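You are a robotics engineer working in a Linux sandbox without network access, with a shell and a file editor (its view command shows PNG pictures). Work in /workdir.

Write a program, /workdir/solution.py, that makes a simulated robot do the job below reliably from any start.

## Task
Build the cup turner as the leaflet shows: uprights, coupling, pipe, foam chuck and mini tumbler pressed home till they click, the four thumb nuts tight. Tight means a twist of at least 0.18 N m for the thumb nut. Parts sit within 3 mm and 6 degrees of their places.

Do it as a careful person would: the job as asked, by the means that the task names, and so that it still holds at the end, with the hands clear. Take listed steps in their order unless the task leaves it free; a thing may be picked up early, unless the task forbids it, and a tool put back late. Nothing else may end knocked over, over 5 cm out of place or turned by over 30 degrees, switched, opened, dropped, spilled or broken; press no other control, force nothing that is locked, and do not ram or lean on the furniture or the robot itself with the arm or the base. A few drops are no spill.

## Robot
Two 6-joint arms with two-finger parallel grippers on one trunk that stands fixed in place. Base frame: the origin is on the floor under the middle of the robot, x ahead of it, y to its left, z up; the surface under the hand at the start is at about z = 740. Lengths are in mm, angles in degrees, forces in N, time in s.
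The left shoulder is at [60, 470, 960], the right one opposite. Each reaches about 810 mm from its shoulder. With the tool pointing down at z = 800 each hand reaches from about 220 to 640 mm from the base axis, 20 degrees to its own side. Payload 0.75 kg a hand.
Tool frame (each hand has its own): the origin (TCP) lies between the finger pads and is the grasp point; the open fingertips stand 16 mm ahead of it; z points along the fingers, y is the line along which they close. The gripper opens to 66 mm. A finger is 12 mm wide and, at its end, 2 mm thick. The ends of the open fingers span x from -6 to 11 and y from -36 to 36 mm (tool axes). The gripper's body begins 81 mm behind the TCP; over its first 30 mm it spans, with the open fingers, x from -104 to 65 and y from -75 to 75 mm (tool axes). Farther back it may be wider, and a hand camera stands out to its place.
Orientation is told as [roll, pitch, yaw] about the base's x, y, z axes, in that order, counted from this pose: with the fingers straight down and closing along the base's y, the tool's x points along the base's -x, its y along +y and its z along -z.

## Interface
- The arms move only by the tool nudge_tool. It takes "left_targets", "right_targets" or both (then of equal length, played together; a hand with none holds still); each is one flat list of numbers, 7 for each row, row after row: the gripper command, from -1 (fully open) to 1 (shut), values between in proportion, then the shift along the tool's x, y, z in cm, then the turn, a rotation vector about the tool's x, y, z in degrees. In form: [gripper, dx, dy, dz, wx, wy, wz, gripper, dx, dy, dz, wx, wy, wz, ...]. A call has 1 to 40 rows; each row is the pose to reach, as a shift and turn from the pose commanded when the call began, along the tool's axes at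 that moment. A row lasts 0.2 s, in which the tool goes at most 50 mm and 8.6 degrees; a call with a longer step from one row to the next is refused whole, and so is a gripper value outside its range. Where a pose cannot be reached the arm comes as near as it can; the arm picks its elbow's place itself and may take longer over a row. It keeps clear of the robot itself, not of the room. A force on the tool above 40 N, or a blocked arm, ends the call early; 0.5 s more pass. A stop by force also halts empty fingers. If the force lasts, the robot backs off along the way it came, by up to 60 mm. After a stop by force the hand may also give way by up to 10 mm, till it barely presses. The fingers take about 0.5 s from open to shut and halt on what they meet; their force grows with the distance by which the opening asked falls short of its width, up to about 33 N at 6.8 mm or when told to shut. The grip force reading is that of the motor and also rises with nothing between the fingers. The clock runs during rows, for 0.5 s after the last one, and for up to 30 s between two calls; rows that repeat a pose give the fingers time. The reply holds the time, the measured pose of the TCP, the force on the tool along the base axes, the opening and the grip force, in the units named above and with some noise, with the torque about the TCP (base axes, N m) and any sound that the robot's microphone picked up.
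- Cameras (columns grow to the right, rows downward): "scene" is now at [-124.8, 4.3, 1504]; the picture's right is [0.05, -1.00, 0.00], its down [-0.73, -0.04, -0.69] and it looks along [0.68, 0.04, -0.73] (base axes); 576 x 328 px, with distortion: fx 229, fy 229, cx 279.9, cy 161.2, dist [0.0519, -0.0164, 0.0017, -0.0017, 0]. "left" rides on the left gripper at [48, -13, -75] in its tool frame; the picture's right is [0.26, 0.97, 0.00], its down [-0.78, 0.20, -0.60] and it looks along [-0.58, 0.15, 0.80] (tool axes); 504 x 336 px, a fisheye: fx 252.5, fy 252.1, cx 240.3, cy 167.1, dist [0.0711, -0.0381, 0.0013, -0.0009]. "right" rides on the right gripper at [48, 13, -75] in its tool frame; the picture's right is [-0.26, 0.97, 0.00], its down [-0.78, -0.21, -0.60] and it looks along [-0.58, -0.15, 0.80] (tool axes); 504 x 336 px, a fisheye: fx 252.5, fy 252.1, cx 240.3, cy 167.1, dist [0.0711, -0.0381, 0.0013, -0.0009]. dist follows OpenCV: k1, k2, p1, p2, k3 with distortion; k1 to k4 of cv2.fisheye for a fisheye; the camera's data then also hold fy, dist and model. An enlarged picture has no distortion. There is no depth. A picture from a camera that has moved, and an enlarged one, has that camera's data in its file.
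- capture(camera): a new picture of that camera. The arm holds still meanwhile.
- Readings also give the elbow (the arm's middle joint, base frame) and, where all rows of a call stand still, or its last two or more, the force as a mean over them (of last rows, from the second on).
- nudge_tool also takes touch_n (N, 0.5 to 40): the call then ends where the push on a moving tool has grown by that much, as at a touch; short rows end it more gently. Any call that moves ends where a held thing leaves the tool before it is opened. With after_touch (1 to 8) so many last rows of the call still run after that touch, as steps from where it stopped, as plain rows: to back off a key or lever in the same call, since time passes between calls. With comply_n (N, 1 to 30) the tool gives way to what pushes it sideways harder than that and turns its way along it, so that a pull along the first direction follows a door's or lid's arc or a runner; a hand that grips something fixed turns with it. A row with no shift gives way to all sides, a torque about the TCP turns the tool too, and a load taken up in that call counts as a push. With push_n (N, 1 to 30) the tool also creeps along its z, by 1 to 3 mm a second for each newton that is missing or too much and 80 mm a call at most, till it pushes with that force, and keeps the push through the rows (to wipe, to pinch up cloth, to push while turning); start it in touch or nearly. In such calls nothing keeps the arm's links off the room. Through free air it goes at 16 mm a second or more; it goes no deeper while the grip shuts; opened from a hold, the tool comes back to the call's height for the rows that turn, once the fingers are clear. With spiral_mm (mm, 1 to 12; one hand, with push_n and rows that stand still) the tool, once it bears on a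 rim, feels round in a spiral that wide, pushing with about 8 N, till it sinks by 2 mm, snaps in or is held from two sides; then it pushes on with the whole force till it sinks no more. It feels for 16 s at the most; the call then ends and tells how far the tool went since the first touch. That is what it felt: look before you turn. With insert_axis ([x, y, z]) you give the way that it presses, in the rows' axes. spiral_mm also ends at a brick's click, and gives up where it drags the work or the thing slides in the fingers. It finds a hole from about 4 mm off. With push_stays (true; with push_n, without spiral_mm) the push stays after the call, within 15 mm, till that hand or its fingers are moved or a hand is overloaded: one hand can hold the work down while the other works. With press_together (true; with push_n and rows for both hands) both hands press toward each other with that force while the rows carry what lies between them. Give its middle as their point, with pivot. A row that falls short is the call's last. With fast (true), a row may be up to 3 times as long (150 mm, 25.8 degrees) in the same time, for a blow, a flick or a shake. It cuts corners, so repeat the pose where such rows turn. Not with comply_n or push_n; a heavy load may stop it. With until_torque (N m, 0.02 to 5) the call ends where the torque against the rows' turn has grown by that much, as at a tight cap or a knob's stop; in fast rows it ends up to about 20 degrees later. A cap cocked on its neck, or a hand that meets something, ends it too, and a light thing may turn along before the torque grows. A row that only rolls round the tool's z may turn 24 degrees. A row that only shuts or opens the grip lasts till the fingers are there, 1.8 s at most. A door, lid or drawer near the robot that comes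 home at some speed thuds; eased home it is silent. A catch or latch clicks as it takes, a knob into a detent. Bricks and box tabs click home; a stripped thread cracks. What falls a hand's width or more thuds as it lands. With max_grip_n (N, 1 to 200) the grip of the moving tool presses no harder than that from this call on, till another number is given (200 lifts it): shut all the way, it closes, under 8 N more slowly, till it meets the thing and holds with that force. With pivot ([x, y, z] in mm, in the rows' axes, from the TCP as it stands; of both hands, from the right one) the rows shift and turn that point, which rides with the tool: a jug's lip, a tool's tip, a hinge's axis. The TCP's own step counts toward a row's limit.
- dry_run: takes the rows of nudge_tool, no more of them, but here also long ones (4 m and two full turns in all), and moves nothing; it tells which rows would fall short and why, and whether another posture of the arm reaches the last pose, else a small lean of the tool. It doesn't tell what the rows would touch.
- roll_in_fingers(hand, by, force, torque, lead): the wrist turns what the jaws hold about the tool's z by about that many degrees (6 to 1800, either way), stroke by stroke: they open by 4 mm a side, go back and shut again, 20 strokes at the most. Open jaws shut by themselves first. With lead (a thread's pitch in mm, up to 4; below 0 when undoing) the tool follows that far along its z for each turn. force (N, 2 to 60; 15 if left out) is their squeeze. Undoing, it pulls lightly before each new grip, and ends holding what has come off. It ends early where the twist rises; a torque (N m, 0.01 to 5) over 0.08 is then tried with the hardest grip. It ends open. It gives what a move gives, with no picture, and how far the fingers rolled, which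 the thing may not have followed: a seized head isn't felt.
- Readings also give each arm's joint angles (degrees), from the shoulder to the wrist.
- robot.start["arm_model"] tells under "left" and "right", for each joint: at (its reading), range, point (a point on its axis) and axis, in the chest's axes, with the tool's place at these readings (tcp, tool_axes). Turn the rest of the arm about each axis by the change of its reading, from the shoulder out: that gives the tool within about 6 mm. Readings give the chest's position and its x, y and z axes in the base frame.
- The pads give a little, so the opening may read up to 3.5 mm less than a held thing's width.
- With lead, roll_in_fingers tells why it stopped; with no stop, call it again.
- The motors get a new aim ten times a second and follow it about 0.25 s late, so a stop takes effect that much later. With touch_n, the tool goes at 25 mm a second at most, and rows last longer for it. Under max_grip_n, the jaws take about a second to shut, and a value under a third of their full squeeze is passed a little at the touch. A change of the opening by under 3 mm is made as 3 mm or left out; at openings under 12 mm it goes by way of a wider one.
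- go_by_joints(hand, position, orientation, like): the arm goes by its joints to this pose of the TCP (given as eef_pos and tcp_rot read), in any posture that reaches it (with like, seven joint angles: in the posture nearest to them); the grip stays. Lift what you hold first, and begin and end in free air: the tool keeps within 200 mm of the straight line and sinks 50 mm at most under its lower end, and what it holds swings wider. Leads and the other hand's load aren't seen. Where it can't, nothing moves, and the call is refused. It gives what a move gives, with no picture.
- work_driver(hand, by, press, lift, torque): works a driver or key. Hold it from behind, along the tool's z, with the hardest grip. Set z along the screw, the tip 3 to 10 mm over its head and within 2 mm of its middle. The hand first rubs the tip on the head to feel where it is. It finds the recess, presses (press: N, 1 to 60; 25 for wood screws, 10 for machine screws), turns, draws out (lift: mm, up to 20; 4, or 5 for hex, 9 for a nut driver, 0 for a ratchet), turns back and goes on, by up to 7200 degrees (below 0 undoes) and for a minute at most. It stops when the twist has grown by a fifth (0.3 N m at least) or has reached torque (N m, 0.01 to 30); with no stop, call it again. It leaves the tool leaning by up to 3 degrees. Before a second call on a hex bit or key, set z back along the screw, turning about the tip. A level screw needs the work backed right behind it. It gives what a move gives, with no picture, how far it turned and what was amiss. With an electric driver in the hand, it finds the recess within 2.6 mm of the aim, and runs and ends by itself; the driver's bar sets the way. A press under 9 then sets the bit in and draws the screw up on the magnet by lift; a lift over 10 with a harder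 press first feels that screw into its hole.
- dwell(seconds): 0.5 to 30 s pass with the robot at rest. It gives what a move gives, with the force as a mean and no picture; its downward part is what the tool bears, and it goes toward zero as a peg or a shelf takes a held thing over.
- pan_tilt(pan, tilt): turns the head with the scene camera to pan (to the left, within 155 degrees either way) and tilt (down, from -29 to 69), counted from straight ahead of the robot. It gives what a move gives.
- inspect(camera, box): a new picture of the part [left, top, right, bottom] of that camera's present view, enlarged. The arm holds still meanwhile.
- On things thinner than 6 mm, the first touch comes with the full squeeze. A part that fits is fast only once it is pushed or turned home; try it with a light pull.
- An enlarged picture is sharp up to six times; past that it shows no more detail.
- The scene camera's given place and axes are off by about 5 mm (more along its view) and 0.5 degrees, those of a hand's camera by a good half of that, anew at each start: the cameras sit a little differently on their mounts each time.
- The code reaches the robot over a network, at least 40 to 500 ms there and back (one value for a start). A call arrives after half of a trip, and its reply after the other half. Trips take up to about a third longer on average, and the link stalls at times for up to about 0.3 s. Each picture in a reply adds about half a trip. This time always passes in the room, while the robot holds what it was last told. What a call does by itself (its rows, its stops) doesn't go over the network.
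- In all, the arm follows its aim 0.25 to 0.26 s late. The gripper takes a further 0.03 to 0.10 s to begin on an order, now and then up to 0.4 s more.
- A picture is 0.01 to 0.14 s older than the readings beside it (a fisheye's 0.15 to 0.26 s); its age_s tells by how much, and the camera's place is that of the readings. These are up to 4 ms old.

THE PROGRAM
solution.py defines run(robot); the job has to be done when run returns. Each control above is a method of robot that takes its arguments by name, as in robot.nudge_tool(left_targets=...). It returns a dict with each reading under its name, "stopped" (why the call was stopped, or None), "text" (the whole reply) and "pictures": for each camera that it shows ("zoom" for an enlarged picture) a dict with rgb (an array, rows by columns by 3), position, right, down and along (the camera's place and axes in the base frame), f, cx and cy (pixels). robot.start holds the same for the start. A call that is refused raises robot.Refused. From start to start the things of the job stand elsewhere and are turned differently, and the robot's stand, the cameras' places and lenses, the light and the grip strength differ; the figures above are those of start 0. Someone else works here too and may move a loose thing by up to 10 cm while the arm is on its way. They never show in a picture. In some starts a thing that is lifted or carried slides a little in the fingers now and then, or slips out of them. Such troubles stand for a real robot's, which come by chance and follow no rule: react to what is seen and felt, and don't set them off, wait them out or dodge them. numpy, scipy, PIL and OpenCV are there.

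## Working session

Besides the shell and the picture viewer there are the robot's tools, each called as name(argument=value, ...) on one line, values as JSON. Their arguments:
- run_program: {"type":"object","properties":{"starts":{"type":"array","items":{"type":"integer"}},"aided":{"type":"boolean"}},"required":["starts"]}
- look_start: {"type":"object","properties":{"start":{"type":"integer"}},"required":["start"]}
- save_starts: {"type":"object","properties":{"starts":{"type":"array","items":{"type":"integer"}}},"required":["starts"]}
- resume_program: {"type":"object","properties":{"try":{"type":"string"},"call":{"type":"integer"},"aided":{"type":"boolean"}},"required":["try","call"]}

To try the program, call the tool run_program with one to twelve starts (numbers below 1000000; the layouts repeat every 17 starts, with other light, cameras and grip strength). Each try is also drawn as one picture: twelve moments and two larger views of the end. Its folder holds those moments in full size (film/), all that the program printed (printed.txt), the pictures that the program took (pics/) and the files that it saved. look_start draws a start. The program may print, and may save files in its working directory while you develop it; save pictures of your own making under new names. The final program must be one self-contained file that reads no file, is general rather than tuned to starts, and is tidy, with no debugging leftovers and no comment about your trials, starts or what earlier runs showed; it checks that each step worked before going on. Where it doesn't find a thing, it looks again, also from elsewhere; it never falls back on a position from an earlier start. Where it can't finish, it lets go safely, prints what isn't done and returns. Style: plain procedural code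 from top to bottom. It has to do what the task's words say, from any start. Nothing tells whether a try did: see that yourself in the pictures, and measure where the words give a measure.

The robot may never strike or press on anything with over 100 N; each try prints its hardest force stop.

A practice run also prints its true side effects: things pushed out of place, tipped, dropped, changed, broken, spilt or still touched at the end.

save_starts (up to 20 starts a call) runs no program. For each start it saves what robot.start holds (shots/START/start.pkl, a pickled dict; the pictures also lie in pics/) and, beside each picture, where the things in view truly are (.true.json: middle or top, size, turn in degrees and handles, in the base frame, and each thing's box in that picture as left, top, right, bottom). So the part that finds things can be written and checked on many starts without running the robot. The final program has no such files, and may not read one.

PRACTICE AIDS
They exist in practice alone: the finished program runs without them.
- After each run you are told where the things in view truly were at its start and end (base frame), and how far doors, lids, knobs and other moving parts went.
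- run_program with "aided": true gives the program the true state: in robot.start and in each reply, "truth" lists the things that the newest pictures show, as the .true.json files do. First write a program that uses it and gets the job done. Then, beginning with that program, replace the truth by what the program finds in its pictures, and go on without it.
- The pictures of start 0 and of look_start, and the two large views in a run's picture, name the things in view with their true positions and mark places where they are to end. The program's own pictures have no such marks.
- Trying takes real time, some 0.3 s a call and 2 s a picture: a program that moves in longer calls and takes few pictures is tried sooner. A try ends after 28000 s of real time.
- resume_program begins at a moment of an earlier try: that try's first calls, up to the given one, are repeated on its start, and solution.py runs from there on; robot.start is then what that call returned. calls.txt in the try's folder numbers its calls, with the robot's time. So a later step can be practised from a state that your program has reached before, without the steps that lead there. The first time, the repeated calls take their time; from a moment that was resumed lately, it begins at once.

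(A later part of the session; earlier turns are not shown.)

```bash
cd /workdir; cat src/j_handle.py; cat src/h_survey.py
```

```text
# ---------------------------------------------------------------- handling things

SOFT_GRIPS = {"foam chuck": 36.0}       # the opening to ask for, where the full squeeze would flatten a thing


def level(T):
    return shift(*T[:2, 3], world["table"]) @ turn(Z, heading(T))


def missed(thing, how="is not where it was"):
    thing["misses"].append(middle_of(thing))
    return Lost(f"the {thing['kind']} {how}", thing)


def fit_base(view, doubt=2.0):
    """The pose of the base, with all that is on it, as a view shows it. Each time it was found again, a poorer fit will do."""
    base, fits = the("base"), []
    for spread in (doubt, 4 * doubt):
        fits.append(fit_near([aimed_at(view, base, *mounted())], model_of(base), level(base["pose"]),
                             doubt_of((spread, spread, 1.5), (0.4, 0.4, spread / 2.5))))
        if fits[-1]["score"] > 0.42:
            break
    best = fits[-1] if merit(fits[-1]) > merit(fits[0]) + 0.06 else fits[0]
    misses = misses_near(base, middle_of(base))
    if best["score"] < (0.25 - 0.06 * misses if misses or best["surprise"] < 4 and best is fits[0] else 0.4):
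        raise missed(base)
    return best["pose"]


def look_at(hand, thing):
    """Tells from the hand's camera how a loose thing lies. A fit that is sunk into the ground is tried nearer to the camera."""
    model, middle = MODELS[thing["kind"]], middle_of(thing)
    if thing["kind"] == "base":
        put(thing, fit_base(snap(hand, around(apply(tool_pose(hand), (STANDOFF + 25) * Z), 100)), 3))
        return
    reach, blur = 8 + reach_of(thing["doubt"]), doubt_of((2.5, 2.5, 1.0), 1)
    view = snap(hand, outline_of(model, thing["pose"], reach))
    fit = fit_near([aimed_at(view, thing)], model, thing["pose"], thing["doubt"] + blur)
    lifted = let_down(thing["kind"], fit["pose"], unit(middle - view["camera"][:3, 3]))
    if not thing["sure"] and lifted[2, 3] > fit["pose"][2, 3] + 5:
        fit = max(dict(fit, surprise=fit["surprise"] + 40), fit_near([aimed_at(view, thing)], model, lifted, blur), key=merit)
    plain = fit["score"] > 0.45 and model["radius"] > 50
    if "stopover" not in thing and (fit["score"] < 0.45 or not thing["sure"]):
        fit = search(view, thing, middle, reach + 2, dict(fit, surprise=fit["surprise"] - 12 * (thing["sure"] or thing["kind"] != "thumb nut")))
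    if fit["score"] < (0.22 if plain else 0.24 if misses_near(thing, middle) or "stopover" in thing else 0.33):
        raise missed(thing)
    thing.update(pose=fit["pose"], doubt=fit["doubt"], sure=fit["pose"][:3, 2] @ thing["pose"][:3, 2] > 0)


def held_outline(hand):
    """Points that bound the held thing, with room for a swing about the pads."""
    thing = arms[hand]["held"]
    return outline_of(MODELS[thing["kind"]], thing["pose"], 6 + 0.3 * norm(middle_of(thing) - apply(tool_pose(hand), TIP)))


def fit_held(hand, views):
    """Tells how the held thing sits in the fingers, and whether it was seen there at all.
    It is taken to have slid or swung only if that explains the views much better; small corrections do not add up."""
    thing, tool, best = arms[hand]["held"], tool_pose(hand), dict(score=0.2)
    model, pads, views = MODELS[thing["kind"]], apply(tool, TIP - 4 * Z), [aimed_at(view, thing) for view in views]
    stages = [(0, 1, 0, 1), (0, 4, 0.1, 0.6), (0, 9, 0.15, 0.4)] + [(s * angle, 4, 0.15, 0.36) for angle in (25, 50, 75) for s in SIDES]
    for angle, slip, gain, enough in stages:
        if best["score"] < enough:
            guess = turn(tool[:3, 1], angle, pads) @ tool @ thing["anchor"]
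            swing = np.r_[np.radians(np.cross(tool[:3, 1], apply(guess, model["middle"]) - pads)), tool[:3, 1]]
            fit = fit_near(views, model, guess, doubt_of((1.2 * slip, 0.3, 1.2 * slip), (0.8, 0.3, 0.8), tool) + np.outer(swing, swing) * (2 * slip) ** 2)
            best = dict(fit, slid=slip > 1) if fit["score"] > best["score"] + gain else best
    if "pose" in best:
        thing.update({"pose": best["pose"], "in hand": inverse(tool) @ best["pose"]})
        thing["anchor"] = thing["in hand" if best["slid"] else "anchor"]
    return best["score"] > 0.27


def has_slid(thing, taken):
    return norm(step_between(taken, thing["in hand"], MODELS[thing["kind"]]["middle"]) * [1, 1, 1, 0.6, 0.6, 0.6]) > 5


def holds(hand, kind, grip):
    """Whether the shut fingers stand as far apart as the grip should keep them. On a soft thing they first close till they feel it."""
    arm = arms[hand]
    while kind in SOFT_GRIPS and arm["squeeze"] < 2 and arm["grip"] < 0.1:
        set_opening(hand, 33 * (1 - arm["grip"]) - 3.2)
    return grip["width"] / 2 < arm["opening"] < grip["width"] + 4 and arm["squeeze"] > 1.2


def check_hold(hand):
    thing = arms[hand]["held"]
    if not holds(hand, thing["kind"], thing["grip"]):
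        arms[hand]["held"] = None
        thing.pop("stopover", None)
        raise Lost(f"the {thing['kind']} slipped out", thing)


def withdraw(hand):
    glide(hand, tool_pose(hand) @ shift(0, 0, -STANDOFF), 80)


def let_go(hand):
    """Opens the fingers a little and draws them back."""
    arms[hand]["held"] = None
    set_opening(hand, max(arms[hand]["gripped"], arms[hand]["opening"]) + 10)
    withdraw(hand)


def take(hand, thing, grip, tool, way_out):
    """Looks at a thing from just before a grip and takes it. Where it lies other than thought, it is only looked at."""
    G = inverse(thing["pose"]) @ tool
    arms[hand]["grip"] = 1 - open_width(grip) / 33
    travel(hand, tool @ shift(0, 0, -STANDOFF))
    look_at(hand, thing)
    seen = thing["pose"]
    tools = seen @ symmetries(thing["kind"]) @ G
    steps = np.array([step_between(tool, T, np.zeros(3)) for T in tools])
    best = np.argmin(norm(steps))
    if norm(steps[best, :3]) > 12 or norm(steps[best, 3:]) > 14:
        return
    tool = tools[best]
    try:
        settle(hand, tool @ shift(0, 0, -18), TIP, tool[:3, 2], 1.5, 3)
        glide(hand, tool, 50)
        settle(hand, tool, TIP, tool[:3, 2], 1.0, 1.0)
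    except Setback as setback:
        thing["failed"].append(tool)
        raise missed(thing, f"was not reached, as {setback}") from setback
    miss = to_vector(inverse(tool_pose(hand)) @ tool)
    set_opening(hand, SOFT_GRIPS.get(thing["kind"], 0))
    if not holds(hand, thing["kind"], grip):
        thing["failed"].append(tool)
        set_opening(hand, open_width(grip))
        glide(hand, tool @ shift(0, 0, -STANDOFF))
        raise missed(thing, "was missed by the fingers")
    taken = from_vector(miss * [1, 0, 1, 0, 1, 0]) @ inverse(tool) @ seen
    thing.update({"grip": grip, "in hand": taken, "anchor": taken})
    arms[hand].update(held=thing, gripped=grip["width"])
    thing.pop("seat", None)
    if thing.pop("stopover", None):
        let_go(other(hand))
    elif way_out.any():
        glide(hand, shift(way_out) @ tool_pose(hand), 50)
        check_hold(hand)
    thing.pop("way out", None)
    if "swings" in grip:
        follow(hand, through([joints(hand), raised(hand, joints(hand), tool[2, 3] + 110)]), 50)
        check_hold(hand)
        fit_held(hand, [snap(hand, held_outline(hand))])


def set_down(hand, place, tool):
    """Brings the held thing to a stopover: holds it out for the other hand, or stands it on the ground.
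    If it has slid on the way, it stays in the hand."""
    thing = arms[hand]["held"]
    kind, taken = thing["kind"], thing["in hand"]
    travel(hand, shift(place["way out"]) @ tool)
    check_hold(hand)
    seen = fit_held(hand, [snap(hand, held_outline(hand))])
    if "divide" in place:
        thing.update(stopover=dict(place, pose=thing["pose"]), doubt=doubt_of(2, 1))
    elif not has_slid(thing, taken):
        tool = tool @ taken @ inverse(thing["in hand"])
        settle(hand, shift(4 * Z) @ tool, apply(thing["in hand"], MODELS[kind]["middle"]), Z, 1.5, 1.2)
        glide(hand, shift(-Z) @ tool, 20, False)
        let_go(hand)
        thing.update(pose=let_down(kind, thing["pose"], -Z), doubt=doubt_of((1.5, 1.5, 0.5), 3), sure=seen)


def put_away(hand):
    """Sets down what a hand holds where there is room for it and, if there is such a place, where it can be taken again."""
    thing = arms[hand]["held"]
    if not thing:
        return
    places = [place for lot in stopovers(thing) for place in lot if "divide" not in place]
    for for_good, place in itertools.product((False, True), places):
        (cost,), (tool,) = grip_costs(hand, thing, [present_grip(thing)], place)
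        if np.isfinite(cost) and (for_good or easiest_grip(thing, place)):
            thing.pop("stopover", None)
            set_down(hand, place, tool)
            if not arms[hand]["held"]:
                return
    raise Setback(f"there is no place to put the {thing['kind']}")


def in_the_way(thing):
    """The loose part that keeps the hands from a thing, if there is one."""
    if any(arm["held"] for arm in arms.values()) or easiest_grip(thing):
        return None
    for part in standing_things(thing, the("base"), *mounted()):
        if part["kind"] in GRIPS and easiest_grip(part):
            place, part["pose"] = part["pose"], None
            freed, part["pose"] = easiest_grip(thing), place
            if freed:
                return part
    return None


def set_aside(part):
    hand, grip, tool = easiest_grip(part)
    make_room(hand)
    take(hand, part, grip, tool, 25 * Z)
    put_away(hand)


def bring(thing, seat):
    """Gets a thing into a hand with a grip that fits its seat; gives the hand and its pose at the seat."""
    for _ in range(14):
        if part := in_the_way(thing):
            set_aside(part)
            continue
        hand, grip, place, tool = plan(thing, seat)
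        if "stopover" not in thing:
            make_room(hand)
        if place is seat:
            return hand, tool
        if arms[hand]["held"] is thing:
            set_down(hand, place, tool)
        else:
            take(hand, thing, grip, tool, place["way out"])
    raise Setback(f"the {thing['kind']} could not be brought to its place")


def make_room(hand):
    if not arms[other(hand)]["held"]:
        park(other(hand))


# ---------------------------------------------------------------- survey and calibration

def new_thing(kind, place=None):
    world["things"].append(dict(kind=kind, pose=place, doubt=doubt_of(8, 3), sure=True, lost=False, misses=[], failed=[], cornered=0))
    return world["things"][-1]


def the(kind):
    return next(thing for thing in world["things"] if thing["kind"] == kind)


def wake(robot):
    """Takes over the robot's data and draws both hands back."""
    pictures = robot.start["pictures"]
    world.update(robot=robot, lenses=pictures, table=740.0, front=200.0, wall=700.0, things=[], surveyed=[], unfound=[], clicks=0, pops=0)
    world["table shade"] = {}
    for hand in HANDS:
        arms[hand] = dict(offsets=np.zeros(6), friction=np.array([0.14, 0.24, 0.42, 0.15, 0.2, 0.2]), grip=-1.0, held=None, gripped=56,
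                          mount=inverse(read_pose(robot.start, hand)) @ camera_pose(pictures[hand]))
    take_readings(robot.start)
    for hand in HANDS:
        forget_aim(hand)
    for hand in HANDS:
        park(hand)
    take_readings(robot.pan_tilt(pan=0, tilt=50))
    world["scene"] = camera_pose(robot.capture(camera="scene")["pictures"]["scene"])


def plain_to_see(fit):
    """What a large thing's fit must be worth; after a search in vain, less will do."""
    return merit(fit) > 0.5 - 0.06 * len(world["unfound"])


def survey_table():
    """Finds the table's colour and edges, the leaflet, the base and the trays."""
    views = table_views()
    shade = shades(views[1]["rgb"]).reshape(-1, 3)
    world["table shade"] = dict(scene=np.median(shade[shade[:, 0] < np.percentile(shade[:, 0], 35)], 0))
    grid = np.stack(np.meshgrid(np.arange(150, 600, 2.0), np.arange(-200, 200, 4.0), [world["table"]], indexing="ij"), -1)[:, :, 0]
    pixels = project(views[1], grid)
    bare = (sample(likeness(views[1], "table"), pixels) * in_picture(views[1], pixels)).mean(1)
    world["front"] = grid[np.argmax(cv2.blur(bare, (1, 9)) > 0.5 * bare.max()), 0, 0]
    find(new_thing("base"), views, (), plain_to_see)
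    trays = [new_thing(kind) for kind in TRAYS]
    for tray, view in zip(trays, views[::2]):
        find(tray, [view], (), plain_to_see)
        if heading(tray["pose"]) > 0:
            tray["pose"] = tray["pose"] @ turn(Z, 180)
    world["wall"] = middle_of(trays[0])[1] + 340
    leaflet = new_thing("leaflet", shift(world["front"] + 420, np.mean([middle_of(tray)[1] for tray in trays]), world["table"]))
    find(leaflet, [snap("scene", around(middle_of(leaflet), 450))], (), plain_to_see)


LANDMARKS = ("base", *TRAYS)
SPREADS = np.r_[([0.8] * 3 + [2.5] * 3 + [2.5] * 3 + [0.3] * 3) * 2, [6] * 3, [0.5] * 3, [20, 20, 5] * 3, 1]


def adopt(x, given):
    """Takes x as the errors in what was given: joint readings, cameras' places, landmarks' places and the table's height."""
    for k, hand in enumerate(HANDS):
        arms[hand].update(offsets=x[12 * k:12 * k + 6], mount=given[hand] @ from_vector(x[12 * k + 6:12 * k + 12]))
    world.update(scene=given["scene"] @ from_vector(x[24:30]), table=given["table"] + x[-1])
    for kind, step in zip(LANDMARKS, x[30:39].reshape(3, 3)):
        the(kind)["pose"] = shift(*(given[kind][:2, 3] + step[:2]), world["table"]) @ turn(Z, heading(given[kind]) + step[2])


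def expected_pose(sighting):
    """Where the calibration puts what was sighted, in the frame of its view."""
    camera = sighting["view"]["name"]
    tool = None if camera == "scene" else arm_poses(camera, sighting["read"] + arms[camera]["offsets"])[0]
    eye = world["scene"] if camera == "scene" else tool @ arms[camera]["mount"]
    return sighting["view"]["camera"] @ inverse(eye) @ (tool if sighting["kind"] == "fingers" else the(sighting["kind"])["pose"])


def measure(sighting, doubt):
    """Fits what was sighted. The fingers are so near that they are tried at several distances."""
    view, depths = sighting["view"], (0, -5, 5, -10, 10) if sighting["kind"] == "fingers" else (0,)
    guesses = shift(np.outer(depths, view["camera"][:3, 2])) @ expected_pose(sighting)
    fit = max((fit_near([view], sighting["model"], guess, doubt) for guess in guesses), key=merit)
    floor = doubt_of(0.1, 0.1) if sighting["kind"] == "fingers" else doubt_of(0.4, 0.12 if sighting["kind"] == "base" else 0.3)
    evidence = np.linalg.inv(fit["doubt"] + floor) * np.clip((fit["score"] - 0.3) / 0.4, 0.001, 1) ** 3
    sighting.update(pose=fit["pose"], score=fit["score"], weight=np.linalg.cholesky(evidence).T)


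def adjust(x, given, sightings):
    """The errors that explain the sightings best; sightings that disagree with the rest count less."""
    def misfits(x):
        adopt(x, given)
        return np.array([s["weight"] @ step_between(s["pose"], expected_pose(s), s["model"]["middle"]) for s in sightings])

    miss = misfits(x)
    rates = np.stack([misfits(x + 0.01 * nudge) - miss for nudge in np.diag(SPREADS)], -1).reshape(-1, len(x)) / 0.01
    for tolerance in (300, 100, 30, 15, 8, 5, 4, 4):
        weight = np.repeat(1 / (1 + (norm(miss) / tolerance) ** 2), 6)
        x = x - SPREADS * np.linalg.solve(rates.T @ (rates * weight[:, None]) + np.eye(len(x)), rates.T @ (weight * miss.ravel()) + x / SPREADS)
        miss = misfits(x)
    return x


def calibrate():
    """Looks at the fingers, the base and the trays from postures that differ as much as possible, and solves for the errors."""
    given = dict(scene=world["scene"], table=world["table"], **{hand: arms[hand]["mount"] for hand in HANDS},
                 **{kind: the(kind)["pose"] for kind in LANDMARKS})
    models = {kind: model_of(the(kind)) for kind in LANDMARKS}
    x, sightings = np.zeros(len(SPREADS)), []
    for kind in LANDMARKS:
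        view = snap("scene", outline_of(models[kind], the(kind)["pose"], 10))
        sightings.append(dict(view=view, kind=kind, model=models[kind]))
        measure(sightings[-1], doubt_of(8, 2))
    for hand in HANDS:
        postures, bare = [joints(hand)], []
        for kind, away in (("base", 330), ("base", 280), ("base", 330), ("base", 280), (hand + " tray", 380)):
            T, q = viewpoints(hand, middle_of(the(kind)), away, 70)
            novelty = norm((q[:, None] - postures) * [1, 1, 1, 1, 1, 0.3]).min(1) - 0.12 * np.abs(q - joints(hand)).max(1)
            travel(hand, T[np.argmax(novelty - 1e3 * (T[:, 2, 3] < world["table"] + 190))], 60)
            postures.append(joints(hand))
            view = snap(hand, around(apply(tool_pose(hand) @ arms[hand]["mount"], 100 * Z), 80))
            sightings += [dict(view=view, read=arms[hand]["read"], kind="fingers", model=fingers(arms[hand]["opening"])),
                          dict(view=aimed_at(view, the(kind)), read=arms[hand]["read"], kind=kind, model=models[kind])]
            measure(sightings[-2], doubt_of(4, 0.4))
            measure(sightings[-1], doubt_of(18, 3.5) if len(postures) < 4 else doubt_of(9, 1.5))
            x = adjust(x, given, sightings)
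            bare.append(shade_around(view, the(kind)))
        world["table shade"][hand] = np.median(np.vstack(bare), 0)
        park(hand)
    for sighting in sightings:
        if sighting["kind"] != "fingers":
            measure(sighting, doubt_of(4, 1))
    adjust(x, given, sightings)
    for kind in LANDMARKS:
        the(kind)["doubt"] = doubt_of((1, 1, 0.3), (0.1, 0.1, 0.3))


def survey_parts():
    """Checks each part's place on its tray, and looks over the table for those that are not there."""
    for tray, stock in TRAYS.items():
        parts = [new_thing(kind, the(tray)["pose"] @ place) for kind, place in stock]
        view = snap("scene", np.vstack([apply(part["pose"], MODELS[part["kind"]]["corners"]) for part in parts + [the(tray)]]))
        for part in parts:
            model = MODELS[part["kind"]]
            fit = fit_near([aimed_at(view, part)], model, part["pose"], doubt_of((2, 2, 0.5), (0.5, 0.5, 2)))
            tint = likeness(view, part["kind"])[silhouette(view, model, fit["pose"]) > 0].mean()
            part.update(pose=fit["pose"], doubt=fit["doubt"] + doubt_of((2, 2, 0.3), (0.5, 0.5, 1)), sure=part["kind"] != "thumb nut",
                        lost=fit["score"] + 0.3 * min(tint, 0.5) < (0.23 if part["kind"] == "coupling" else 0.42))
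    find_lost()
    world["surveyed"] = table_views()


def check_tray(tray):
    """Looks whether a tray has moved; what lies on it has moved along."""
    model, before = MODELS[tray["kind"]], tray["pose"]
    view = aimed_at(snap("scene", outline_of(model, before, 20)), tray)
    fit = fit_near([view], model, before, doubt_of((6, 6, 0.3), (0.1, 0.1, 2)))
    if fit["score"] < 0.3:
        fit = search(view, tray, middle_of(tray), 110, fit)
    after = min(level(fit["pose"]) @ symmetries(tray["kind"]), key=lambda T: abs(wrapped(heading(T) - heading(before))))
    if fit["score"] > 0.3 and norm(step_between(before, after, np.zeros(3)) * [1, 1, 0, 0, 0, 2]) > 4:
        for thing in standing_things(*mounted()):
            if np.all(np.abs(apply(inverse(before), middle_of(thing))[:2]) < model["high"][:2]):
                thing["pose"] = after @ inverse(before) @ thing["pose"]


def find_lost():
    """Looks for the things that are lost, the largest first. Those that aren't found stay lost."""
    lost = sorted((thing for thing in world["things"] if thing["lost"]), key=lambda thing: -MODELS[thing["kind"]]["radius"])
    views = table_views() if lost else []
    for thing in lost:
        before = middle_of(thing)
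        with contextlib.suppress(Lost):
            find(thing, views, hand_views(before))
        if norm((middle_of(thing) - before)[:2]) > 10:
            thing.pop("way out", None)
        for hand in HANDS:
            park(hand)
```

```bash
cd /workdir; cat src/i_grips.py; cat src/m_run.py; cat /tmp/s1.py
```

```text
# ---------------------------------------------------------------- choosing grips

STANDOFF = 45.0
LEEWAY = 0.6 + 0.25 * GRIPPER[:, 3]


def grips_at(point, closing, width, depth, best, spread=180, firm=True, cost=0.0, pad=FINGER_X):
    """Grips that close along an axis at a point, with the fingertips some depth past it. They come from the best
    direction or up to spread degrees beside it; only firm ones will do for fitting the part."""
    grips = []
    for angle, side in itertools.product(range(-min(spread, 165), spread + 1, 15), SIDES):
        ahead = spin(closing, angle) @ best
        R = np.c_[np.cross(side * closing, ahead), side * closing, ahead]
        grips.append(dict(tool=pose(R, point - R @ [pad, 0, FINGER_TIP - depth]), width=width, firm=firm, slack=0, cost=cost + abs(angle) / 60))
    return grips


def clamp_grips(half, height, beside):
    return (grips_at((0, 0, height - 5), X, 2 * half, 3, -Z, 60)
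            + grips_at((0, beside, height / 2), X, 2 * half, 4, -Z, firm=False)
            + [grip for y in (beside, 42) for grip in grips_at((0, y, height / 2), Z, height, 4, -Y, 135, False)])


def upright_grips(half, groove):
    """Across its thickness or, for when it lies flat, at a corner beside the groove, where it swings upright as it is lifted."""
    corners = [dict(grip, swings=True) for s in SIDES
               for grip in grips_at((s * (half - 3), 24.7 + groove / 2, AXIS_HEIGHT - 3), Y, 50.6 - groove, 3, -unit(s * X + Z), 45, False, 1)]
    return grips_at((0, 0, 57), X, 2 * half, 3, -Z, 45) + grips_at((0, 28, 39), X, 2 * half, 4, -Y, firm=False) + corners


def rod_grips(radius, places, depth, spread=45, **options):
    """Grips across a round part. Those from which the hand's camera faces its open end are better."""
    return [dict(grip, cost=grip["cost"] + 0.3 * k + 3 * (grip["tool"][2, 0] < 0))
            for k, z in enumerate(places) for grip in grips_at((0, 0, z), Y, 2 * radius, depth, X, spread, **options)]


GRIPS = {
    "base": [grip for x, s, (beside, deep) in itertools.product((PIPE_X, MOTOR_X), SIDES, ((0, 11), (-4, 7), (4, 7)))
             for grip in grips_at((x + beside, s * 47.7, BASE_TOP - deep), Y, 34.6, 0, -Z, 45, cost=abs(x) / 4.5 + abs(beside) / 2)]
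            + grips_at((-150.7, 0, BASE_TOP - 10), X, 18.6, 2, -Z, 45, cost=28),
    "cord peg": grips_at((0, 0, 60), Y, 8, 8, -Z, 90) + grips_at((0, 0, 50), Y, 8, 2.5, X, 15, False, 1),
    "drip pan": grips_at((0, 0, 11), Y, 56, 2, -Z, 45) + grips_at((0, 0, 8), Y, 56, 2, Z, 45, False)
                + grips_at((42, 0, 9), Y, 56, 2, -X, 90, False),
    "motor upright": upright_grips(16, 14.1),
    "pipe upright": upright_grips(10, 11.2),
    "motor": grips_at((-14, 0, 11), Z, 22, 5, X, 45) + rod_grips(25, [11], 6, 180, firm=False),
    "motor clamp": clamp_grips(16, 36, 34),
    "pipe clamp": clamp_grips(10, 22, 24),
    "washer": grips_at((0, 0, 1.5), Y, 16.4, 3.5, -Z, 15) + grips_at((0, 0, 1.5), Y, 16.4, 0.3, -Z, 0, cost=2),
    "thumb nut": grips_at((0, 0, 12), Y, 27, 9, -Z, 0, pad=0) + grips_at((0, 0, 12), Y, 27, 3, -Z, firm=False)
                 + grips_at((0, 0, 12), X, 31, 3, -Z, firm=False, cost=1) + grips_at((0, 0, 2), X, 16, 2.2, Z, 60, False, 1),
    "coupling": rod_grips(9, [12], 5) + rod_grips(7.5, [28], 3.5) + rod_grips(9, [12], 3, 180, firm=False),
    "pipe": rod_grips(13.3, [10], 6) + rod_grips(10.7, [122, 140, 100, 45, 174], 6, firm=False),
    "foam chuck": rod_grips(22, [22], 7) + rod_grips(22, [20], 5, 180, firm=False),
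    "tumbler": rod_grips(27, [56, 41], 7) + rod_grips(27, [63, 19], 5, 180, firm=False),
}


# Where along a part two hands can meet to hand it over.
DIVIDES = {"cord peg": (35, 25), "pipe": (92, 66), "thumb nut": (5.6,)}


def symmetries(kind):
    count = SYMMETRY.get(kind, 1)
    turns = turn(Z, np.arange(count) * 360 / count)
    return np.r_[turns, turns @ turn(X, 180, MODELS[kind]["middle"])] if kind in ("cord peg", "washer") else turns


def open_width(grip):
    return min(grip["width"] + 14, 66)


def fits_part(kind, grip):
    """Whether the open gripper can come to a grip without meeting the part itself."""
    centres = apply(grip["tool"] @ shift(np.outer([0, 10, 20, 35], -Z)), gripper_points(open_width(grip)))
    return (distance(MODELS[kind], centres) - GRIPPER[:, 3] > 0.5 * LEEWAY).all()


GRIPS = {kind: [grip for grip in grips if fits_part(kind, grip)] for kind, grips in GRIPS.items()}


def new_grips(thing):
    """The grips to choose from. Each time that none of them would do, they may come a little closer to all limits."""
    return [dict(grip, slack=min(thing["cornered"], 2)) for grip in GRIPS[thing["kind"]]]


def present_grip(thing):
    """The grip as it has turned out. As it is there already, it may come a little closer to all limits than a new one."""
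    return dict(thing["grip"], tool=inverse(thing["in hand"]), slack=2)


def tool_costs(hand, tools, grips, way_out, things, divide=None):
    """How awkward it is for a hand to come to the tool pose of each grip and leave by a way, or the reverse; infinite where it can't.
    Where two hands meet, each keeps to its side of y = divide."""
    openings, slack = np.repeat([(open_width(grip), grip["slack"]) for grip in grips], len(tools) // len(grips), 0).T
    costs = np.zeros(len(tools)) if divide is not None else (angle_between(tools[:, :3, 2], -Z) / 40) ** 2
    room, leeway = np.full(len(tools), 20.0), np.full(len(tools), 4.0)
    checks = [(0, 0), (STANDOFF, 0), (0, 1), (10, 0), (25, 0), (0, 0.01), (0, 0.25), (0, 0.6)]
    k = np.arange(len(tools))
    for back, out in checks:
        if len(k):
            room[k] = np.minimum(room[k], joint_room(joints_for(hand, shift(out * way_out) @ tools[k] @ shift(0, 0, -back))) + slack[k])
            k = k[room[k] > 0]
    for back, out in checks:
        points = GRIPPER[:, :3] + GRIPPER[:, 4:] * Y * (openings[k, None, None] - 10 * bool(out))
        centres = apply(shift(out * way_out) @ tools[k] @ shift(0, 0, -back), points)
        gap = gaps(centres, GRIPPER[:, 3], things, 20)
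        if divide is not None:
            gap = np.minimum(gap, np.sign(SHOULDERS[hand][1]) * (centres[..., 1] - divide) - GRIPPER[:, 3])
        leeway[k] = np.minimum(leeway[k], ((gap + slack[k, None]) / LEEWAY).min(1, initial=4))
        k = k[leeway[k] > 0.9]
    costs[k] += 4 / leeway[k] - 1 + 12 / (room[k] + 3)
    return np.where(np.isin(np.arange(len(tools)), k), costs, np.inf)


def grip_costs(hand, thing, grips, place):
    """For each grip, the least cost of it with the thing at a place, and the tool's pose for that. Poses that have failed are shunned."""
    tools = place["pose"] @ symmetries(thing["kind"]) @ np.array([grip["tool"] for grip in grips])[:, None]
    flat = tools.reshape(-1, 4, 4)
    costs = tool_costs(hand, flat, grips, place["way out"], standing_things(thing), place.get("divide"))
    for failed in thing["failed"]:
        costs += 6 * (norm(to_vector(inverse(failed) @ flat)) < 25)
    costs = (costs + np.abs(joints_for(hand, flat) - joints(hand)).max(1) / 300).reshape(tools.shape[:2])
    return costs.min(1) + [grip["cost"] / 2 for grip in grips], tools[np.arange(len(grips)), costs.argmin(1)]


def free_spots(thing):
    """Level places on the table or the base with room for a thing: for both hands, for each, and some more of each sort."""
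    base, size = the("base"), np.sort(MODELS[thing["kind"]]["high"] - MODELS[thing["kind"]]["low"])[-1] / 2
    grid = np.array(list(itertools.product(np.arange(world["front"] + size + 20, 700, 12), np.arange(-500, 600, 12), [world["table"]])))
    if size < 20:
        grid = np.r_[grid, apply(base["pose"], list(itertools.product(range(-100, 150, 8), (-53, 53), [BASE_TOP])))]
    things = standing_things(thing)
    ring = np.c_[arc((0, 0), size + 2, 0, 330, 12), np.full(12, 7.5)]
    grid = grid[gaps(grid[:, None] + np.r_[ring, ring * [0.5, 0.5, 1]], 0, things, 10).min(1) > 3]
    heights = np.array([30, 60, 100, 140.0])
    room = gaps(grid[:, None] + heights[:, None] * Z, 0.5 * heights + 5, things, 20).min(1)
    reaches = np.array([norm((grid - SHOULDERS[hand])[:, :2]) for hand in HANDS]).T
    spots = []
    for limits in ((550, 570), (430, 2000), (2000, 430), (540, 660), (680, 540)) * 3 * bool(len(grid)):
        crowding = np.sum([norm(grid - spot) < 30 for spot in spots], 0)
        spots.append(grid[np.argmin(np.maximum(reaches - limits, 0).max(1) - np.minimum(0.5 * room, 4 * room) + 1e3 * crowding + 0.02 * reaches.sum(1))])
    return spots


def stopovers(thing):
    """Places where a thing can change grips, in lots of rising effort: in the air between the hands, or set down."""
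    kind, model = thing["kind"], MODELS[thing["kind"]]
    if kind in DIVIDES and (kind != "thumb nut" or thing["pose"][2, 2] < 0.9):
        yield [{"pose": shift(world["front"] + inward, 0, world["table"] + 200) @ turn(X, a) @ shift(0, 0, -z), "way out": 10 * Z,
                "divide": 0, "cost": 3 - inward / 30} for inward in (90, 40, -10) for a in (90, -90) for z in DIVIDES[kind]]
    spots = free_spots(thing)
    safe = [spot for spot in spots if spot[2] < world["table"] + 1 and spot[0] > world["front"] + 60]
    for rests, some in ((RESTS[kind][:1], spots[:5]), (RESTS[kind][:1], spots[5:]), (RESTS[kind][1:3], safe[:3])):
        lot = []
        for spot, R in itertools.product(some, rest_orientations(kind, 30, rests)):
            low = apply(R, model["hull"] - model["middle"])[:, 2].min() - 3 * (kind == "washer")
            lot.append(dict(pose=shift(spot - low * Z) @ R @ shift(-model["middle"]), cost=1, **{"way out": 25 * Z}))
        yield lot


def lying_place(thing):
    return thing.get("stopover") or {"pose": thing["pose"], "way out": thing.get("way out", 25 * Z)}


def easiest_grip(thing, place=None):
    """The hand, the grip and the tool's pose with which a thing is best taken at a place or where it lies, or None."""
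    grips = new_grips(thing)
    costs, tools = zip(*[grip_costs(hand, thing, grips, place or lying_place(thing)) for hand in HANDS])
    h, g = np.unravel_index(np.argmin(costs), np.shape(costs))
    return (HANDS[h], grips[g], tools[h][g]) if np.isfinite(costs[h][g]) else None


def plan(thing, seat):
    """The next leg of the best way to bring a thing to its seat: a hand, its grip, and the place and tool pose
    at which that hand takes the thing or, if it holds it already, to which it brings it."""
    holder = holder_of(thing)
    grips = new_grips(thing) + ([present_grip(thing)] if holder else [])
    unfit = np.where([grip["firm"] for grip in grips], 0, np.inf)
    here, places, costs, tools = lying_place(thing), [], [], []
    for lot in itertools.chain([[here, seat]], stopovers(thing)):
        for place in lot:
            options = [grip_costs(hand, thing, grips, place) for hand in HANDS]
            places.append(place), costs.append([option[0] for option in options]), tools.append([option[1] for option in options])
        reach = np.array(costs)
        bring = np.full(reach.shape, np.inf)
        bring[1] = reach[1] + unfit
        for _ in range(4):
            take = (reach + bring.min(0))[..., :len(GRIPS[thing["kind"]])]
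            for k, place in enumerate(places[2:], 2):
                onward = take[k].min(1)
                bring[k] = reach[k] + 6 + place["cost"] + (onward[::-1, None] if "divide" in place else onward.min())
        if holder and "divide" not in here:
            h = HANDS.index(holder)
            k = bring[:, h, -1].argmin()
            if np.isfinite(bring[k, h, -1]):
                return holder, grips[-1], places[k], tools[k][h][-1]
        else:
            take[0, [hand == holder for hand in HANDS]] = np.inf
            h, g = np.unravel_index(take[0].argmin(), take[0].shape)
            if np.isfinite(take[0, h, g]):
                return HANDS[h], grips[g], here, tools[0][h][g]
    thing["cornered"] += 1
    if thing["cornered"] % 3 == 0 and not holder and np.isinf(costs[0]).all():
        raise Lost(f"the {thing['kind']} can't be gripped where it seems to lie", thing)
    raise OutOfReach(f"no grip on the {thing['kind']} leads to its place")


# ---------------------------------------------------------------- the job

def new_seat(kind, place, depth, way=DOWNWARD, click=False, play=0.7, short=0.8, lean=0.0, beside=0.0):
    """Where a part goes on the base. It goes in along a way for some depth, with some play, and is let go a little short.
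    A lean holds its far end up meanwhile. What may catch on its way down comes down beside the mouth."""
    return dict(kind=kind, place=place, depth=depth, way=way, click=click, play=play, short=short, lean=lean, beside=beside, shunned=[])


def clamped(x, clamp, height, stud):
    """The seats of a clamp, its washers and its nuts."""
    return ([new_seat(clamp, shift(x, 0, AXIS_Z), stud)]
            + [new_seat("washer", shift(x, s * STUD_Y, AXIS_Z + height), stud - height, short=4) for s in SIDES]
            + [new_seat("thumb nut", shift(x, s * STUD_Y, AXIS_Z + height + 3), stud - height - 3, short=6, beside=8) for s in SIDES])


SEATS = [
    *[new_seat("cord peg", shift(PEG_X, s * PEG_Y, 6.7), BASE_TOP - 6.7) for s in SIDES],
    new_seat("drip pan", shift(PAN_X, 0, BASE_TOP), 4, play=1),
    new_seat("motor upright", shift(MOTOR_X, 0, BASE_TOP), TENON, click=True),
    new_seat("pipe upright", shift(PIPE_X, 0, BASE_TOP), TENON, click=True),
    new_seat("motor", shift(MOTOR_X - 11, 0, AXIS_Z) @ LYING, 25),
    *clamped(MOTOR_X, "motor clamp", 36, 53),
    new_seat("coupling", shift(-107, 0, AXIS_Z - 0.7) @ LYING, 13, ENDWISE, True),
    new_seat("pipe", shift(-87, 0, AXIS_Z - 0.7) @ LYING, 13, ENDWISE, True, lean=2),
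    *clamped(PIPE_X, "pipe clamp", 22, 39),
    new_seat("foam chuck", shift(68.5, 0, AXIS_Z) @ LYING, 30, ENDWISE, True, 1),
    new_seat("tumbler", shift(35.5, 0, AXIS_Z) @ LYING, 77, ENDWISE, True, 1),
]


def survey():
    world["things"].clear()
    survey_table()
    calibrate()
    survey_parts()


def draw_back(hand):
    """Takes the strain off an arm. Unless it has a part in its fingers, it lets go and leaves what it is close to."""
    arm = arms[hand]
    stay(hand, relaxed=True)
    if arm["held"] and arm["held"]["kind"] != "base":
        with contextlib.suppress(Lost):
            check_hold(hand)
            arm["held"].pop("stopover", None)
            arm["held"]["lost"] = False
            return
    if arm["held"] or arm["opening"] > max(33 * (1 - arm["grip"]) + 1.5, 4):
        let_go(hand)
    elif arm_gaps(hand, joints(hand)[None], arm["opening"], standing_things()).min() < 8:
        glide(hand, tool_pose(hand) @ shift(0, 0, -25), 60)


def regroup():
    """After a setback: frees the hands and looks for what is lost."""
    for hand in HANDS:
        with contextlib.suppress(Setback):
            draw_back(hand)
    if any(thing["lost"] for thing in world["things"]) or not any(arm["held"] for arm in arms.values()):
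        for hand in HANDS:
            park(hand)
    if any(thing["lost"] for thing in world["things"]) and len(world["table shade"]) > 2:
        for kind in TRAYS:
            check_tray(the(kind))
        find_lost()


def persist(step, *arguments, tries=12):
    for attempt in range(tries):
        try:
            if attempt:
                regroup()
            return step(*arguments)
        except Setback as setback:
            print(f"Setback: {setback}.")
    raise Setback(f"it failed {tries} times")


def next_step(seats):
    """Fills the first of the seats. A place of the base from which that proves out of reach is shunned from then on."""
    thing = spare(seats[0])
    if "seat" not in thing and (seats[0]["shunned"] or not holder_of(thing)):
        move_base(seats)
    try:
        mount(seats[0])
    except OutOfReach:
        seats[0]["shunned"].append(the("base")["pose"][:2, 3])
        raise
    the("base")["misses"].clear()


def run(robot):
    undone = list(SEATS)
    try:
        wake(robot)
        persist(survey, tries=4)
        while undone:
            persist(next_step, undone)
            undone.pop(0)
    except (Setback, robot.Refused) as reason:
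        print(f"Giving up, as {reason}.")
    for step, hand in itertools.product((draw_back, put_away, park), HANDS):
        with contextlib.suppress(Setback, robot.Refused):
            step(hand)
    if undone or clicks_owed() > 0:
        print("Not done:", ", ".join(seat["kind"] for seat in undone) or "a push fit has not clicked")
    else:
        print("The cup turner is built.")
import sys,time; sys.path.insert(0,'/tmp'); from crop import *
np.set_printoptions(suppress=True,precision=2,linewidth=150)
def setup(a):
    r,n=a.split(':'); d=dev.replay(S,f'/workdir/runs/{r}/ov/{int(n):03d}.pkl')
    S.world.update(d['world']); S.arms.update(d['arms']); return d,d['view'],S.world['things'][d['index']]
def draw(d,m,T,label):
    v=d['view']; im=np.ascontiguousarray(d['pic']['rgb'][...,::-1]); k=S.visible_edges(v,m,T)
    for p in S.project(v,S.apply(T,m['points'][k]))[::2]: cv2.circle(im,tuple(np.round(p*8).astype(int)),5,(0,255,255),-1,cv2.LINE_AA,3)
    h,w=im.shape[:2]
    if w>h: c=int(np.clip(S.project(v,S.apply(T,m['middle']))[0]-h/2,0,w-h)); im=im[:,c:c+h]
    im=cv2.resize(im,(400,400)); cv2.putText(im,label,(3,14),0,0.5,(0,255,255),1); return im
if __name__=='__main__':
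  ims=[]
  for a in sys.argv[2:]:
    d,v,th=setup(a)
    for seed in range(int(sys.argv[1])):
        th['misses']=[np.zeros(3)]*seed; t=time.time()
        f=S.search(v,th,d['spot'],d['reach'],guesses=S.leaning_guesses); m=S.MODELS[th['kind']]
        print(a,th['kind'],'level %.2f/%.2f'%(d['fit']['score'],S.merit(d['fit'])),'lean %.2f/%.2f'%(f['score'],S.merit(f)),'su %.0f'%f['surprise'],S.apply(f['pose'],m['middle']),f['pose'][2,:3],'%.0fs'%(time.time()-t),flush=True)
    ims.append(draw(d,m,f['pose'],a[-7:]))
  cv2.imwrite('/tmp/m%s.jpg'%sys.argv[2][-3:],np.hstack(ims))
```

```bash
cd /workdir; cat src/l_fit.py; cat tools/mk.sh; cat build.sh
```

```text
# ---------------------------------------------------------------- fitting parts

AXIS_Z = BASE_TOP + AXIS_HEIGHT
DOWNWARD, ENDWISE = -Z, -X
HOLDING_DOWN, TIGHT = 20.0, 0.33
BRACING_SPOTS = {"left": [(MOTOR_X, 0, AXIS_Z + 36), (-151, 52, BASE_TOP), (-151, -52, BASE_TOP)],
                 "right": [(x, s * 52, BASE_TOP) for x in (90, 120, 146) for s in SIDES]}


def seat_pose(seat):
    return the("base")["pose"] @ seat["place"]


def seat_way(seat):
    return the("base")["pose"][:3, :3] @ seat["way"]


def seated(thing, seat):
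    """Of the poses in which a thing sits in its seat, the one nearest to its own."""
    options = seat_pose(seat) @ symmetries(seat["kind"])
    best = options[norm(to_vector(options @ inverse(thing["pose"]))[:, 3:]).argmin()]
    if SYMMETRY.get(seat["kind"], 1) > 2:
        return pose(aligning(thing["pose"][:3, 2], best[:3, 2])[:3, :3] @ thing["pose"][:3, :3], best[:3, 3])
    return best


def way_out_of(seat):
    return -(seat["depth"] + 2.5 - seat["short"]) * seat_way(seat) + 14 * Z


def entered(thing, seat):
    """Whether a thing is past the mouth of its seat."""
    miss, way = step_between(thing["pose"], seated(thing, seat), np.zeros(3)), seat_way(seat)
    return -8 < miss[:3] @ way < seat["depth"] - 1 and norm(np.cross(miss[:3], way)) < 4 and norm(miss[3:]) < 10


def clicks_owed():
    """How many of the push fits on the base have not clicked, or have popped out since."""
    return sum(part["seat"]["click"] for part in mounted()) - world["clicks"] + world["pops"]


def look_at_seat(hand, seat):
    """Tells how the held thing stands to its seat, and whether it was seen. For long things the scene camera helps."""
    points = np.r_[held_outline(hand), around(seat_pose(seat)[:3, 3] - seat["depth"] * seat_way(seat), 50)]
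    views = [snap(hand, points)]
    put(the("base"), fit_base(views[0]))
    if MODELS[seat["kind"]]["radius"] > 50:
        view = snap("scene", np.r_[points, outline_of(MODELS["base"], the("base")["pose"], 0)])
        views.append(dict(view, camera=the("base")["pose"] @ inverse(fit_base(view)) @ view["camera"]))
    return fit_held(hand, views)


def back_out(hand, seat, goal):
    """Draws the held thing clear of its seat. A nut is turned back first, in case its thread has caught."""
    if seat["kind"] == "thumb nut":
        roll(hand, -min(50, arms[hand]["read"][5] + 162), 0)
    glide(hand, shift(-(seat["depth"] + 6 + seat["beside"]) * seat_way(seat)) @ goal, 40)


def line_up(hand, seat):
    """Brings the held thing to the mouth of its seat; gives the tool's pose at the seat and the tool's point that leads."""
    thing = arms[hand]["held"]
    inside, taken = entered(thing, seat), thing["in hand"]
    for attempt in range(4):
        check_hold(hand)
        if not look_at_seat(hand, seat) and not inside and "doubted" not in thing:
            thing.update(doubted=True, grip=dict(thing["grip"], firm=False))
            raise Setback(f"the {thing['kind']} is not seen in the fingers")
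        way, askew = seat_way(seat), turn(the("base")["pose"][:3, 1], -seat["lean"], seat_pose(seat)[:3, 3])
        goal = askew @ seated(thing, seat) @ inverse(thing["in hand"])
        mouth, lead = shift(-(seat["depth"] + 2.5) * way) @ goal, apply(inverse(goal), seat_pose(seat)[:3, 3])
        miss = step_between(tool_pose(hand), mouth, lead)
        if has_slid(thing, taken) and np.isinf(tool_costs(hand, goal[None], [present_grip(thing)], way_out_of(seat), standing_things())[0]):
            raise Setback(f"the {thing['kind']} has slid in the fingers")
        if inside or norm(np.cross(miss[:3], way)) < 1.5 * seat["play"] and abs(miss[:3] @ way) < 3 and norm(miss[3:]) < 2:
            break
        if seat["beside"] and miss[:3] @ way > 2.5:
            if attempt:
                back_out(hand, seat, goal)
            glide(hand, shift(seat["beside"] * the("base")["pose"][:3, 0]) @ mouth, 40)
        elif norm(miss[:2]) > 5 or norm(miss[3:]) > 5:
            glide(hand, shift(8 * Z) @ mouth, 60)
        settle(hand, mouth, lead, way, seat["play"], 1.8)
    return goal, lead


def push_through(hand, path, lead, force, helper):
    """Goes through rows of joint angles while the leading point pushes with a force. A helping hand pushes back."""
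    aims = aims_for(hand, path)[0] + strain(hand, lead, force)
    aims = {hand: np.vstack([aims, aims[-1]])}
    if helper and force.any():
        aims[helper] = [arms[helper]["braced aim"] + strain(helper, TIP, -0.65 * force)]
    send(aims)


def work_in(hand, seat, goal, lead, helper):
    """Goes along the seat's way in short steps till the part is down or clicks. Where it is held up, it pushes harder,
    and at the mouth it feels round. Gives the distance left."""
    way, force, stuck, held = seat_way(seat), 0, False, arms[hand]["held"]
    end, most = (-8, 28) if seat["click"] else (seat["short"], 8)
    left = step_between(tool_pose(hand), goal, lead)[:3] @ way
    while left > end and force <= most and -arms[hand]["force"] @ way < 33 and clicks_owed() > -bool(held):
        stride = 2.5 if stuck else 10 if 13 < left < seat["depth"] - 5 and force <= 4 else 5
        target = shift(-max(left - stride, min(end - 3, left - 2)) * way) @ goal
        push_through(hand, paced(hand, straight_line(hand, tool_pose(hand), target), 30), lead, force * way, helper)
        before, left = left, step_between(tool_pose(hand), goal, lead)[:3] @ way
        stuck = before - left < 0.3 * stride
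        force += 4 * stuck
        if stuck and held and left > max(seat["depth"] - 5, end) and force <= 16:
            ring = np.c_[arc((0, 0), min(1 + force / 4, 4), 0, 396, 12), np.zeros(12)] @ aligning(Z, way)[:3, :3].T
            push_through(hand, joints_for(hand, shift(np.r_[ring, [0 * way]] + (1 - left) * way) @ goal), lead, force * way, helper)
            left = step_between(tool_pose(hand), goal, lead)[:3] @ way
        if helper and norm(tool_pose(helper)[:3, 3] - arms[helper]["braced at"]) > 9:
            break
    send({hand: [resting_aim(hand, joints(hand))] * 2 for hand in (hand, helper or hand)})
    return left


def regrip(hand, height):
    """Opens the fingers, turns them back by whole flats of the nut and grips it anew at a height.
    The hand then bears down on it, so that the base does not turn along."""
    stay(hand, relaxed=True)
    roll(hand, -60 * ((arms[hand]["read"][5] + 165) // 60), 41)
    for _ in range(3):
        rise = height - tool_pose(hand)[2, 3]
        if abs(rise) > 2.5:
            glide(hand, shift(rise * Z) @ tool_pose(hand), 30)
    arms[hand]["grip"] = 1.0
    send({hand: [arms[hand]["aim"]] * 3 + [push_aim(hand, TIP, -8 * Z)]})


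def tighten(hand):
    """Turns the nut on in short steps for as long as it resists; tells whether the wrist came to bear enough twist."""
    for step in range(7):
        roll(hand, np.clip(100 * (TIGHT + arms[hand]["twist"]), 4, 10), 0, 4)
        twist = -arms[hand]["twist"]
        if twist > TIGHT or step > 2 and twist < 0.12:
            break
    stay(hand, relaxed=True)
    if 0.12 <= twist < 0.85 * TIGHT:
        raise Setback("the thumb nut resists, but does not get tight")
    return twist > 0.12


def screw_on(hand, height):
    """Runs the gripped nut down in strokes of the wrist. Where it resists, it is gripped anew and tightened.
    The base creeps along with the hand meanwhile."""
    arm, offset = arms[hand], the("base")["pose"][:2, 3] - tool_pose(hand)[:2, 3]
    down = roll(hand, min(20, 160 - arm["read"][5]), 0, 6, until_torque=0.1)
    for _ in range(16):
        if arm["opening"] < 20:
            raise Setback("the fingers have lost the thumb nut")
        if down or arm["read"][5] > 100:
            regrip(hand, height)
        put(the("base"), pose(the("base")["pose"][:3, :3], np.r_[tool_pose(hand)[:2, 3] + offset, the("base")["pose"][2, 3]]))
        if down and tighten(hand):
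            return
        down = roll(hand, 150 - arm["read"][5], 0, until_torque=0.1)
    raise Setback("the thumb nut does not get tight")


def poise(hand, spots, way, beside):
    """Brings shut fingers before one of some spots of the build, the first if it can, clear of the other arm in some postures.
    Gives the tool's pose with its tip on the spot."""
    tools = shift(apply(the("base")["pose"], spots))[:, None] @ leaning_tools() @ shift(-TIP)
    costs = (np.minimum(np.arange(len(spots)), 1)[:, None] + (angle_between(tools[..., :3, 2], -Z) / 30) ** 2 + 4 * np.abs(tools[..., 2, 1])).ravel()
    tools = tools.reshape(-1, 4, 4)
    q = joints_for(hand, shift(-7 * way) @ tools)
    k = np.flatnonzero(np.minimum(joint_room(q), joint_room(joints_for(hand, shift(-12 * way) @ tools @ shift(0, 0, -STANDOFF)))) > 4)
    room = np.min([(arm_gaps(hand, q[k], 0, standing_things(), None, 25, posture) / np.r_[LEEWAY, [8] * 7]).min(1, initial=3)
                   for posture in beside], 0) if len(k) else [0]
    if max(room) < 0.9:
        raise OutOfReach(f"the {hand} hand finds no place to press on")
    tool = tools[k[np.argmin(costs[k] + np.abs(q[k] - joints(hand)).max(1) / 200 + 6 / np.maximum(room, 1e-3))]]
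    arms[hand]["gripped"] = 0
    set_opening(hand, 1.5)
    travel(hand, shift(-12 * way) @ tool @ shift(0, 0, -STANDOFF))
    glide(hand, shift(-12 * way) @ tool, 60)
    return tool


def hold_down(hand, beside):
    glide(hand, shift(-2 * Z) @ poise(hand, BRACING_SPOTS[hand], -Z, beside), 30, False)
    for share in (0.4, 1):
        send({hand: [push_aim(hand, TIP, -share * HOLDING_DOWN * Z)] * 2})
    arms[hand].update({"braced aim": arms[hand]["aim"], "braced at": tool_pose(hand)[:3, 3]})


def nearer_hand(point):
    return min(HANDS, key=lambda hand: norm((point - SHOULDERS[hand])[:2]))


def press_home(part):
    """Looks how far a push fit is in, and presses with the fingertips on what stands out farthest over it."""
    seat, fit = part["seat"], look_in_seat(part, part["seat"])
    if fit["score"] > 0.27 and entered(fit, seat):
        attach(part, fit["pose"])
    way, spots = seat_way(seat), []
    for aside in (0 * Y, 31 * Y, -31 * Y) if seat["way"] is DOWNWARD else (0 * Z, 9 * Z):
        line = seat["place"][:3, 3] + aside - np.outer(np.arange(260, 0, -0.5), seat["way"])
        spots.append(line[np.argmax(gaps(apply(the("base")["pose"], line), 0, mounted(), 2, False) < 0)])
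    hand = nearer_hand(apply(the("base")["pose"], spots[0]))
    helper = other(hand) if seat["way"] is ENDWISE else None
    make_room(hand)
    tool = poise(hand, spots, way, [joints(other(hand))])
    if helper:
        hold_down(helper, [joints(hand), joints_for(hand, tool)])
    work_in(hand, dict(seat, depth=0), shift(min(seat["depth"] / 3, 12) * way) @ tool, TIP, helper)
    if clicks_owed() <= 0:
        attach(part, seated(part, seat))
    glide(hand, shift(-12 * way) @ tool, 50)
    withdraw(hand)
    if helper:
        withdraw(helper)


def attach(thing, T):
    thing["on base"] = inverse(the("base")["pose"]) @ T
    put(the("base"), the("base")["pose"])


def fit_part(thing, seat):
    """Brings a thing into its seat and lets go; a nut is screwed tight first."""
    hand, tool = bring(thing, {"pose": shift(-seat["short"] * seat_way(seat)) @ seat_pose(seat), "way out": way_out_of(seat)})
    before = shift(way_out_of(seat)) @ tool
    if not entered(thing, seat):
        travel(hand, before)
    helper = other(hand) if seat["way"] is ENDWISE else None
    if helper:
        hold_down(helper, joints_for(hand, np.array([tool, before])))
    goal, lead = line_up(hand, seat)
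    left = work_in(hand, seat, goal, lead, helper)
    check_hold(hand)
    clicked = clicks_owed() < 0
    if not clicked and left > max(seat["short"] + 5, 0.4 * seat["depth"]):
        thing["failed"].append(goal)
        back_out(hand, seat, goal)
        raise Setback(f"the {thing['kind']} did not go in")
    arms[hand]["held"] = None
    thing.update(seat=seat, slack=thing["kind"] == "thumb nut")
    attach(thing, shift(-max(left, 3) * seat_way(seat) * (seat["click"] and not clicked)) @ seated(thing, seat))
    if thing["slack"]:
        screw_on(hand, seat_pose(seat)[2, 3] + 8 + FINGER_TIP)
        thing["slack"] = False
    let_go(hand)
    if helper:
        withdraw(helper)


def look_in_seat(thing, seat):
    """Fits a thing that was let go in its seat: from where the hand is and, if it isn't seen there, from two more sides."""
    model, way, sights, best = MODELS[thing["kind"]], seat_way(seat), [], dict(NO_FIT, pose=thing["pose"])
    hand = min(HANDS, key=lambda hand: norm(tool_pose(hand)[:3, 3] - middle_of(thing)))
    for again in range(3):
        if again or norm(tool_pose(hand)[:3, 3] - middle_of(thing)) > model["radius"] + 90:
            hand = nearer_hand(middle_of(thing))
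            make_room(hand)
            T, q = viewpoints(hand, middle_of(thing), 170 + model["radius"], 25)
            along = (T @ arms[hand]["mount"])[:, :3, 2]
            novelty = np.min([np.minimum(angle_between(along, sight), 40) for sight in [way, *sights]], 0)
            travel(hand, T[np.argmax(novelty - np.abs(q - joints(hand)).max(1) / 10)])
        view = snap(hand, outline_of(model, thing["pose"], 40))
        sights.append(view["camera"][:3, 2])
        put(the("base"), fit_base(view))
        doubt = doubt_of((0.7, 0.7, 2.5), (2, 2, 20 if thing["kind"] == "thumb nut" else 2), aligning(Z, way))
        fit = fit_near([aimed_at(view, thing)], model, seated(thing, seat), doubt)
        miss = step_between(seated(fit, seat), fit["pose"], model["middle"])
        if fit["score"] > 0.27 and miss[:3] @ way > -2.6 and norm(np.cross(miss[:3], way)) < 2.6 and norm(miss[3:]) < 5:
            return dict(fit, pose=shift(-(miss[:3] @ way) * way) @ fit["pose"], sits=True)
        best = max(best, fit, key=merit)
    return dict(best, sits=False)


def spare(seat):
    """The part for a seat: the one that is there or in a hand already, else the one that has given the least trouble."""
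    parts = [thing for thing in world["things"] if thing["kind"] == seat["kind"] and thing.get("seat", seat) is seat]
    return min(parts, key=lambda part: ("seat" not in part, not holder_of(part), part["lost"], len(part["misses"]) + part["cornered"]))


def mount(seat):
    """Fits the part of a seat and checks it. If it is not home, it is left to be taken again."""
    thing = spare(seat)
    for needed in (thing, the("base")):
        if needed["lost"]:
            raise Setback(f"the {needed['kind']} was not found")
    if "on base" not in thing:
        fit_part(thing, seat)
    for part in [thing] * seat["click"] + [part for part in mounted() if part["seat"]["click"] and world["pops"]][:3]:
        if clicks_owed() > 0:
            press_home(part)
    if seat["click"] and clicks_owed() <= 0:
        attach(thing, seated(thing, seat))
        return
    fit = look_in_seat(thing, seat)
    if fit["sits"] and not seat["click"] and not thing["slack"]:
        attach(thing, fit["pose"])
        return
    del thing["on base"]
    threaded = thing["kind"] == "thumb nut" and entered(fit, seat)
    thing.update({"pose": fit["pose"], "doubt": doubt_of(2, 2), "way out": -(seat["depth"] + 6) * seat_way(seat) * (not threaded)})
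    raise Setback(f"the {thing['kind']} is not home") if fit["score"] > 0.27 else missed(thing)
#!/bin/sh
# mk.sh 'args of drive' : writes a dev solution.py
cd /workdir; ./build.sh; cat > solution.py <<F
import sys; sys.path.insert(0,'/workdir'); import dev
def run(robot):
    S=dev.load(); dev.watch(S); dev.trace(S); dev.drive(S,dev.Spy(robot),$1)
F
#!/bin/sh
cd /workdir; cat src/[a-z]_*.py > core.py
```

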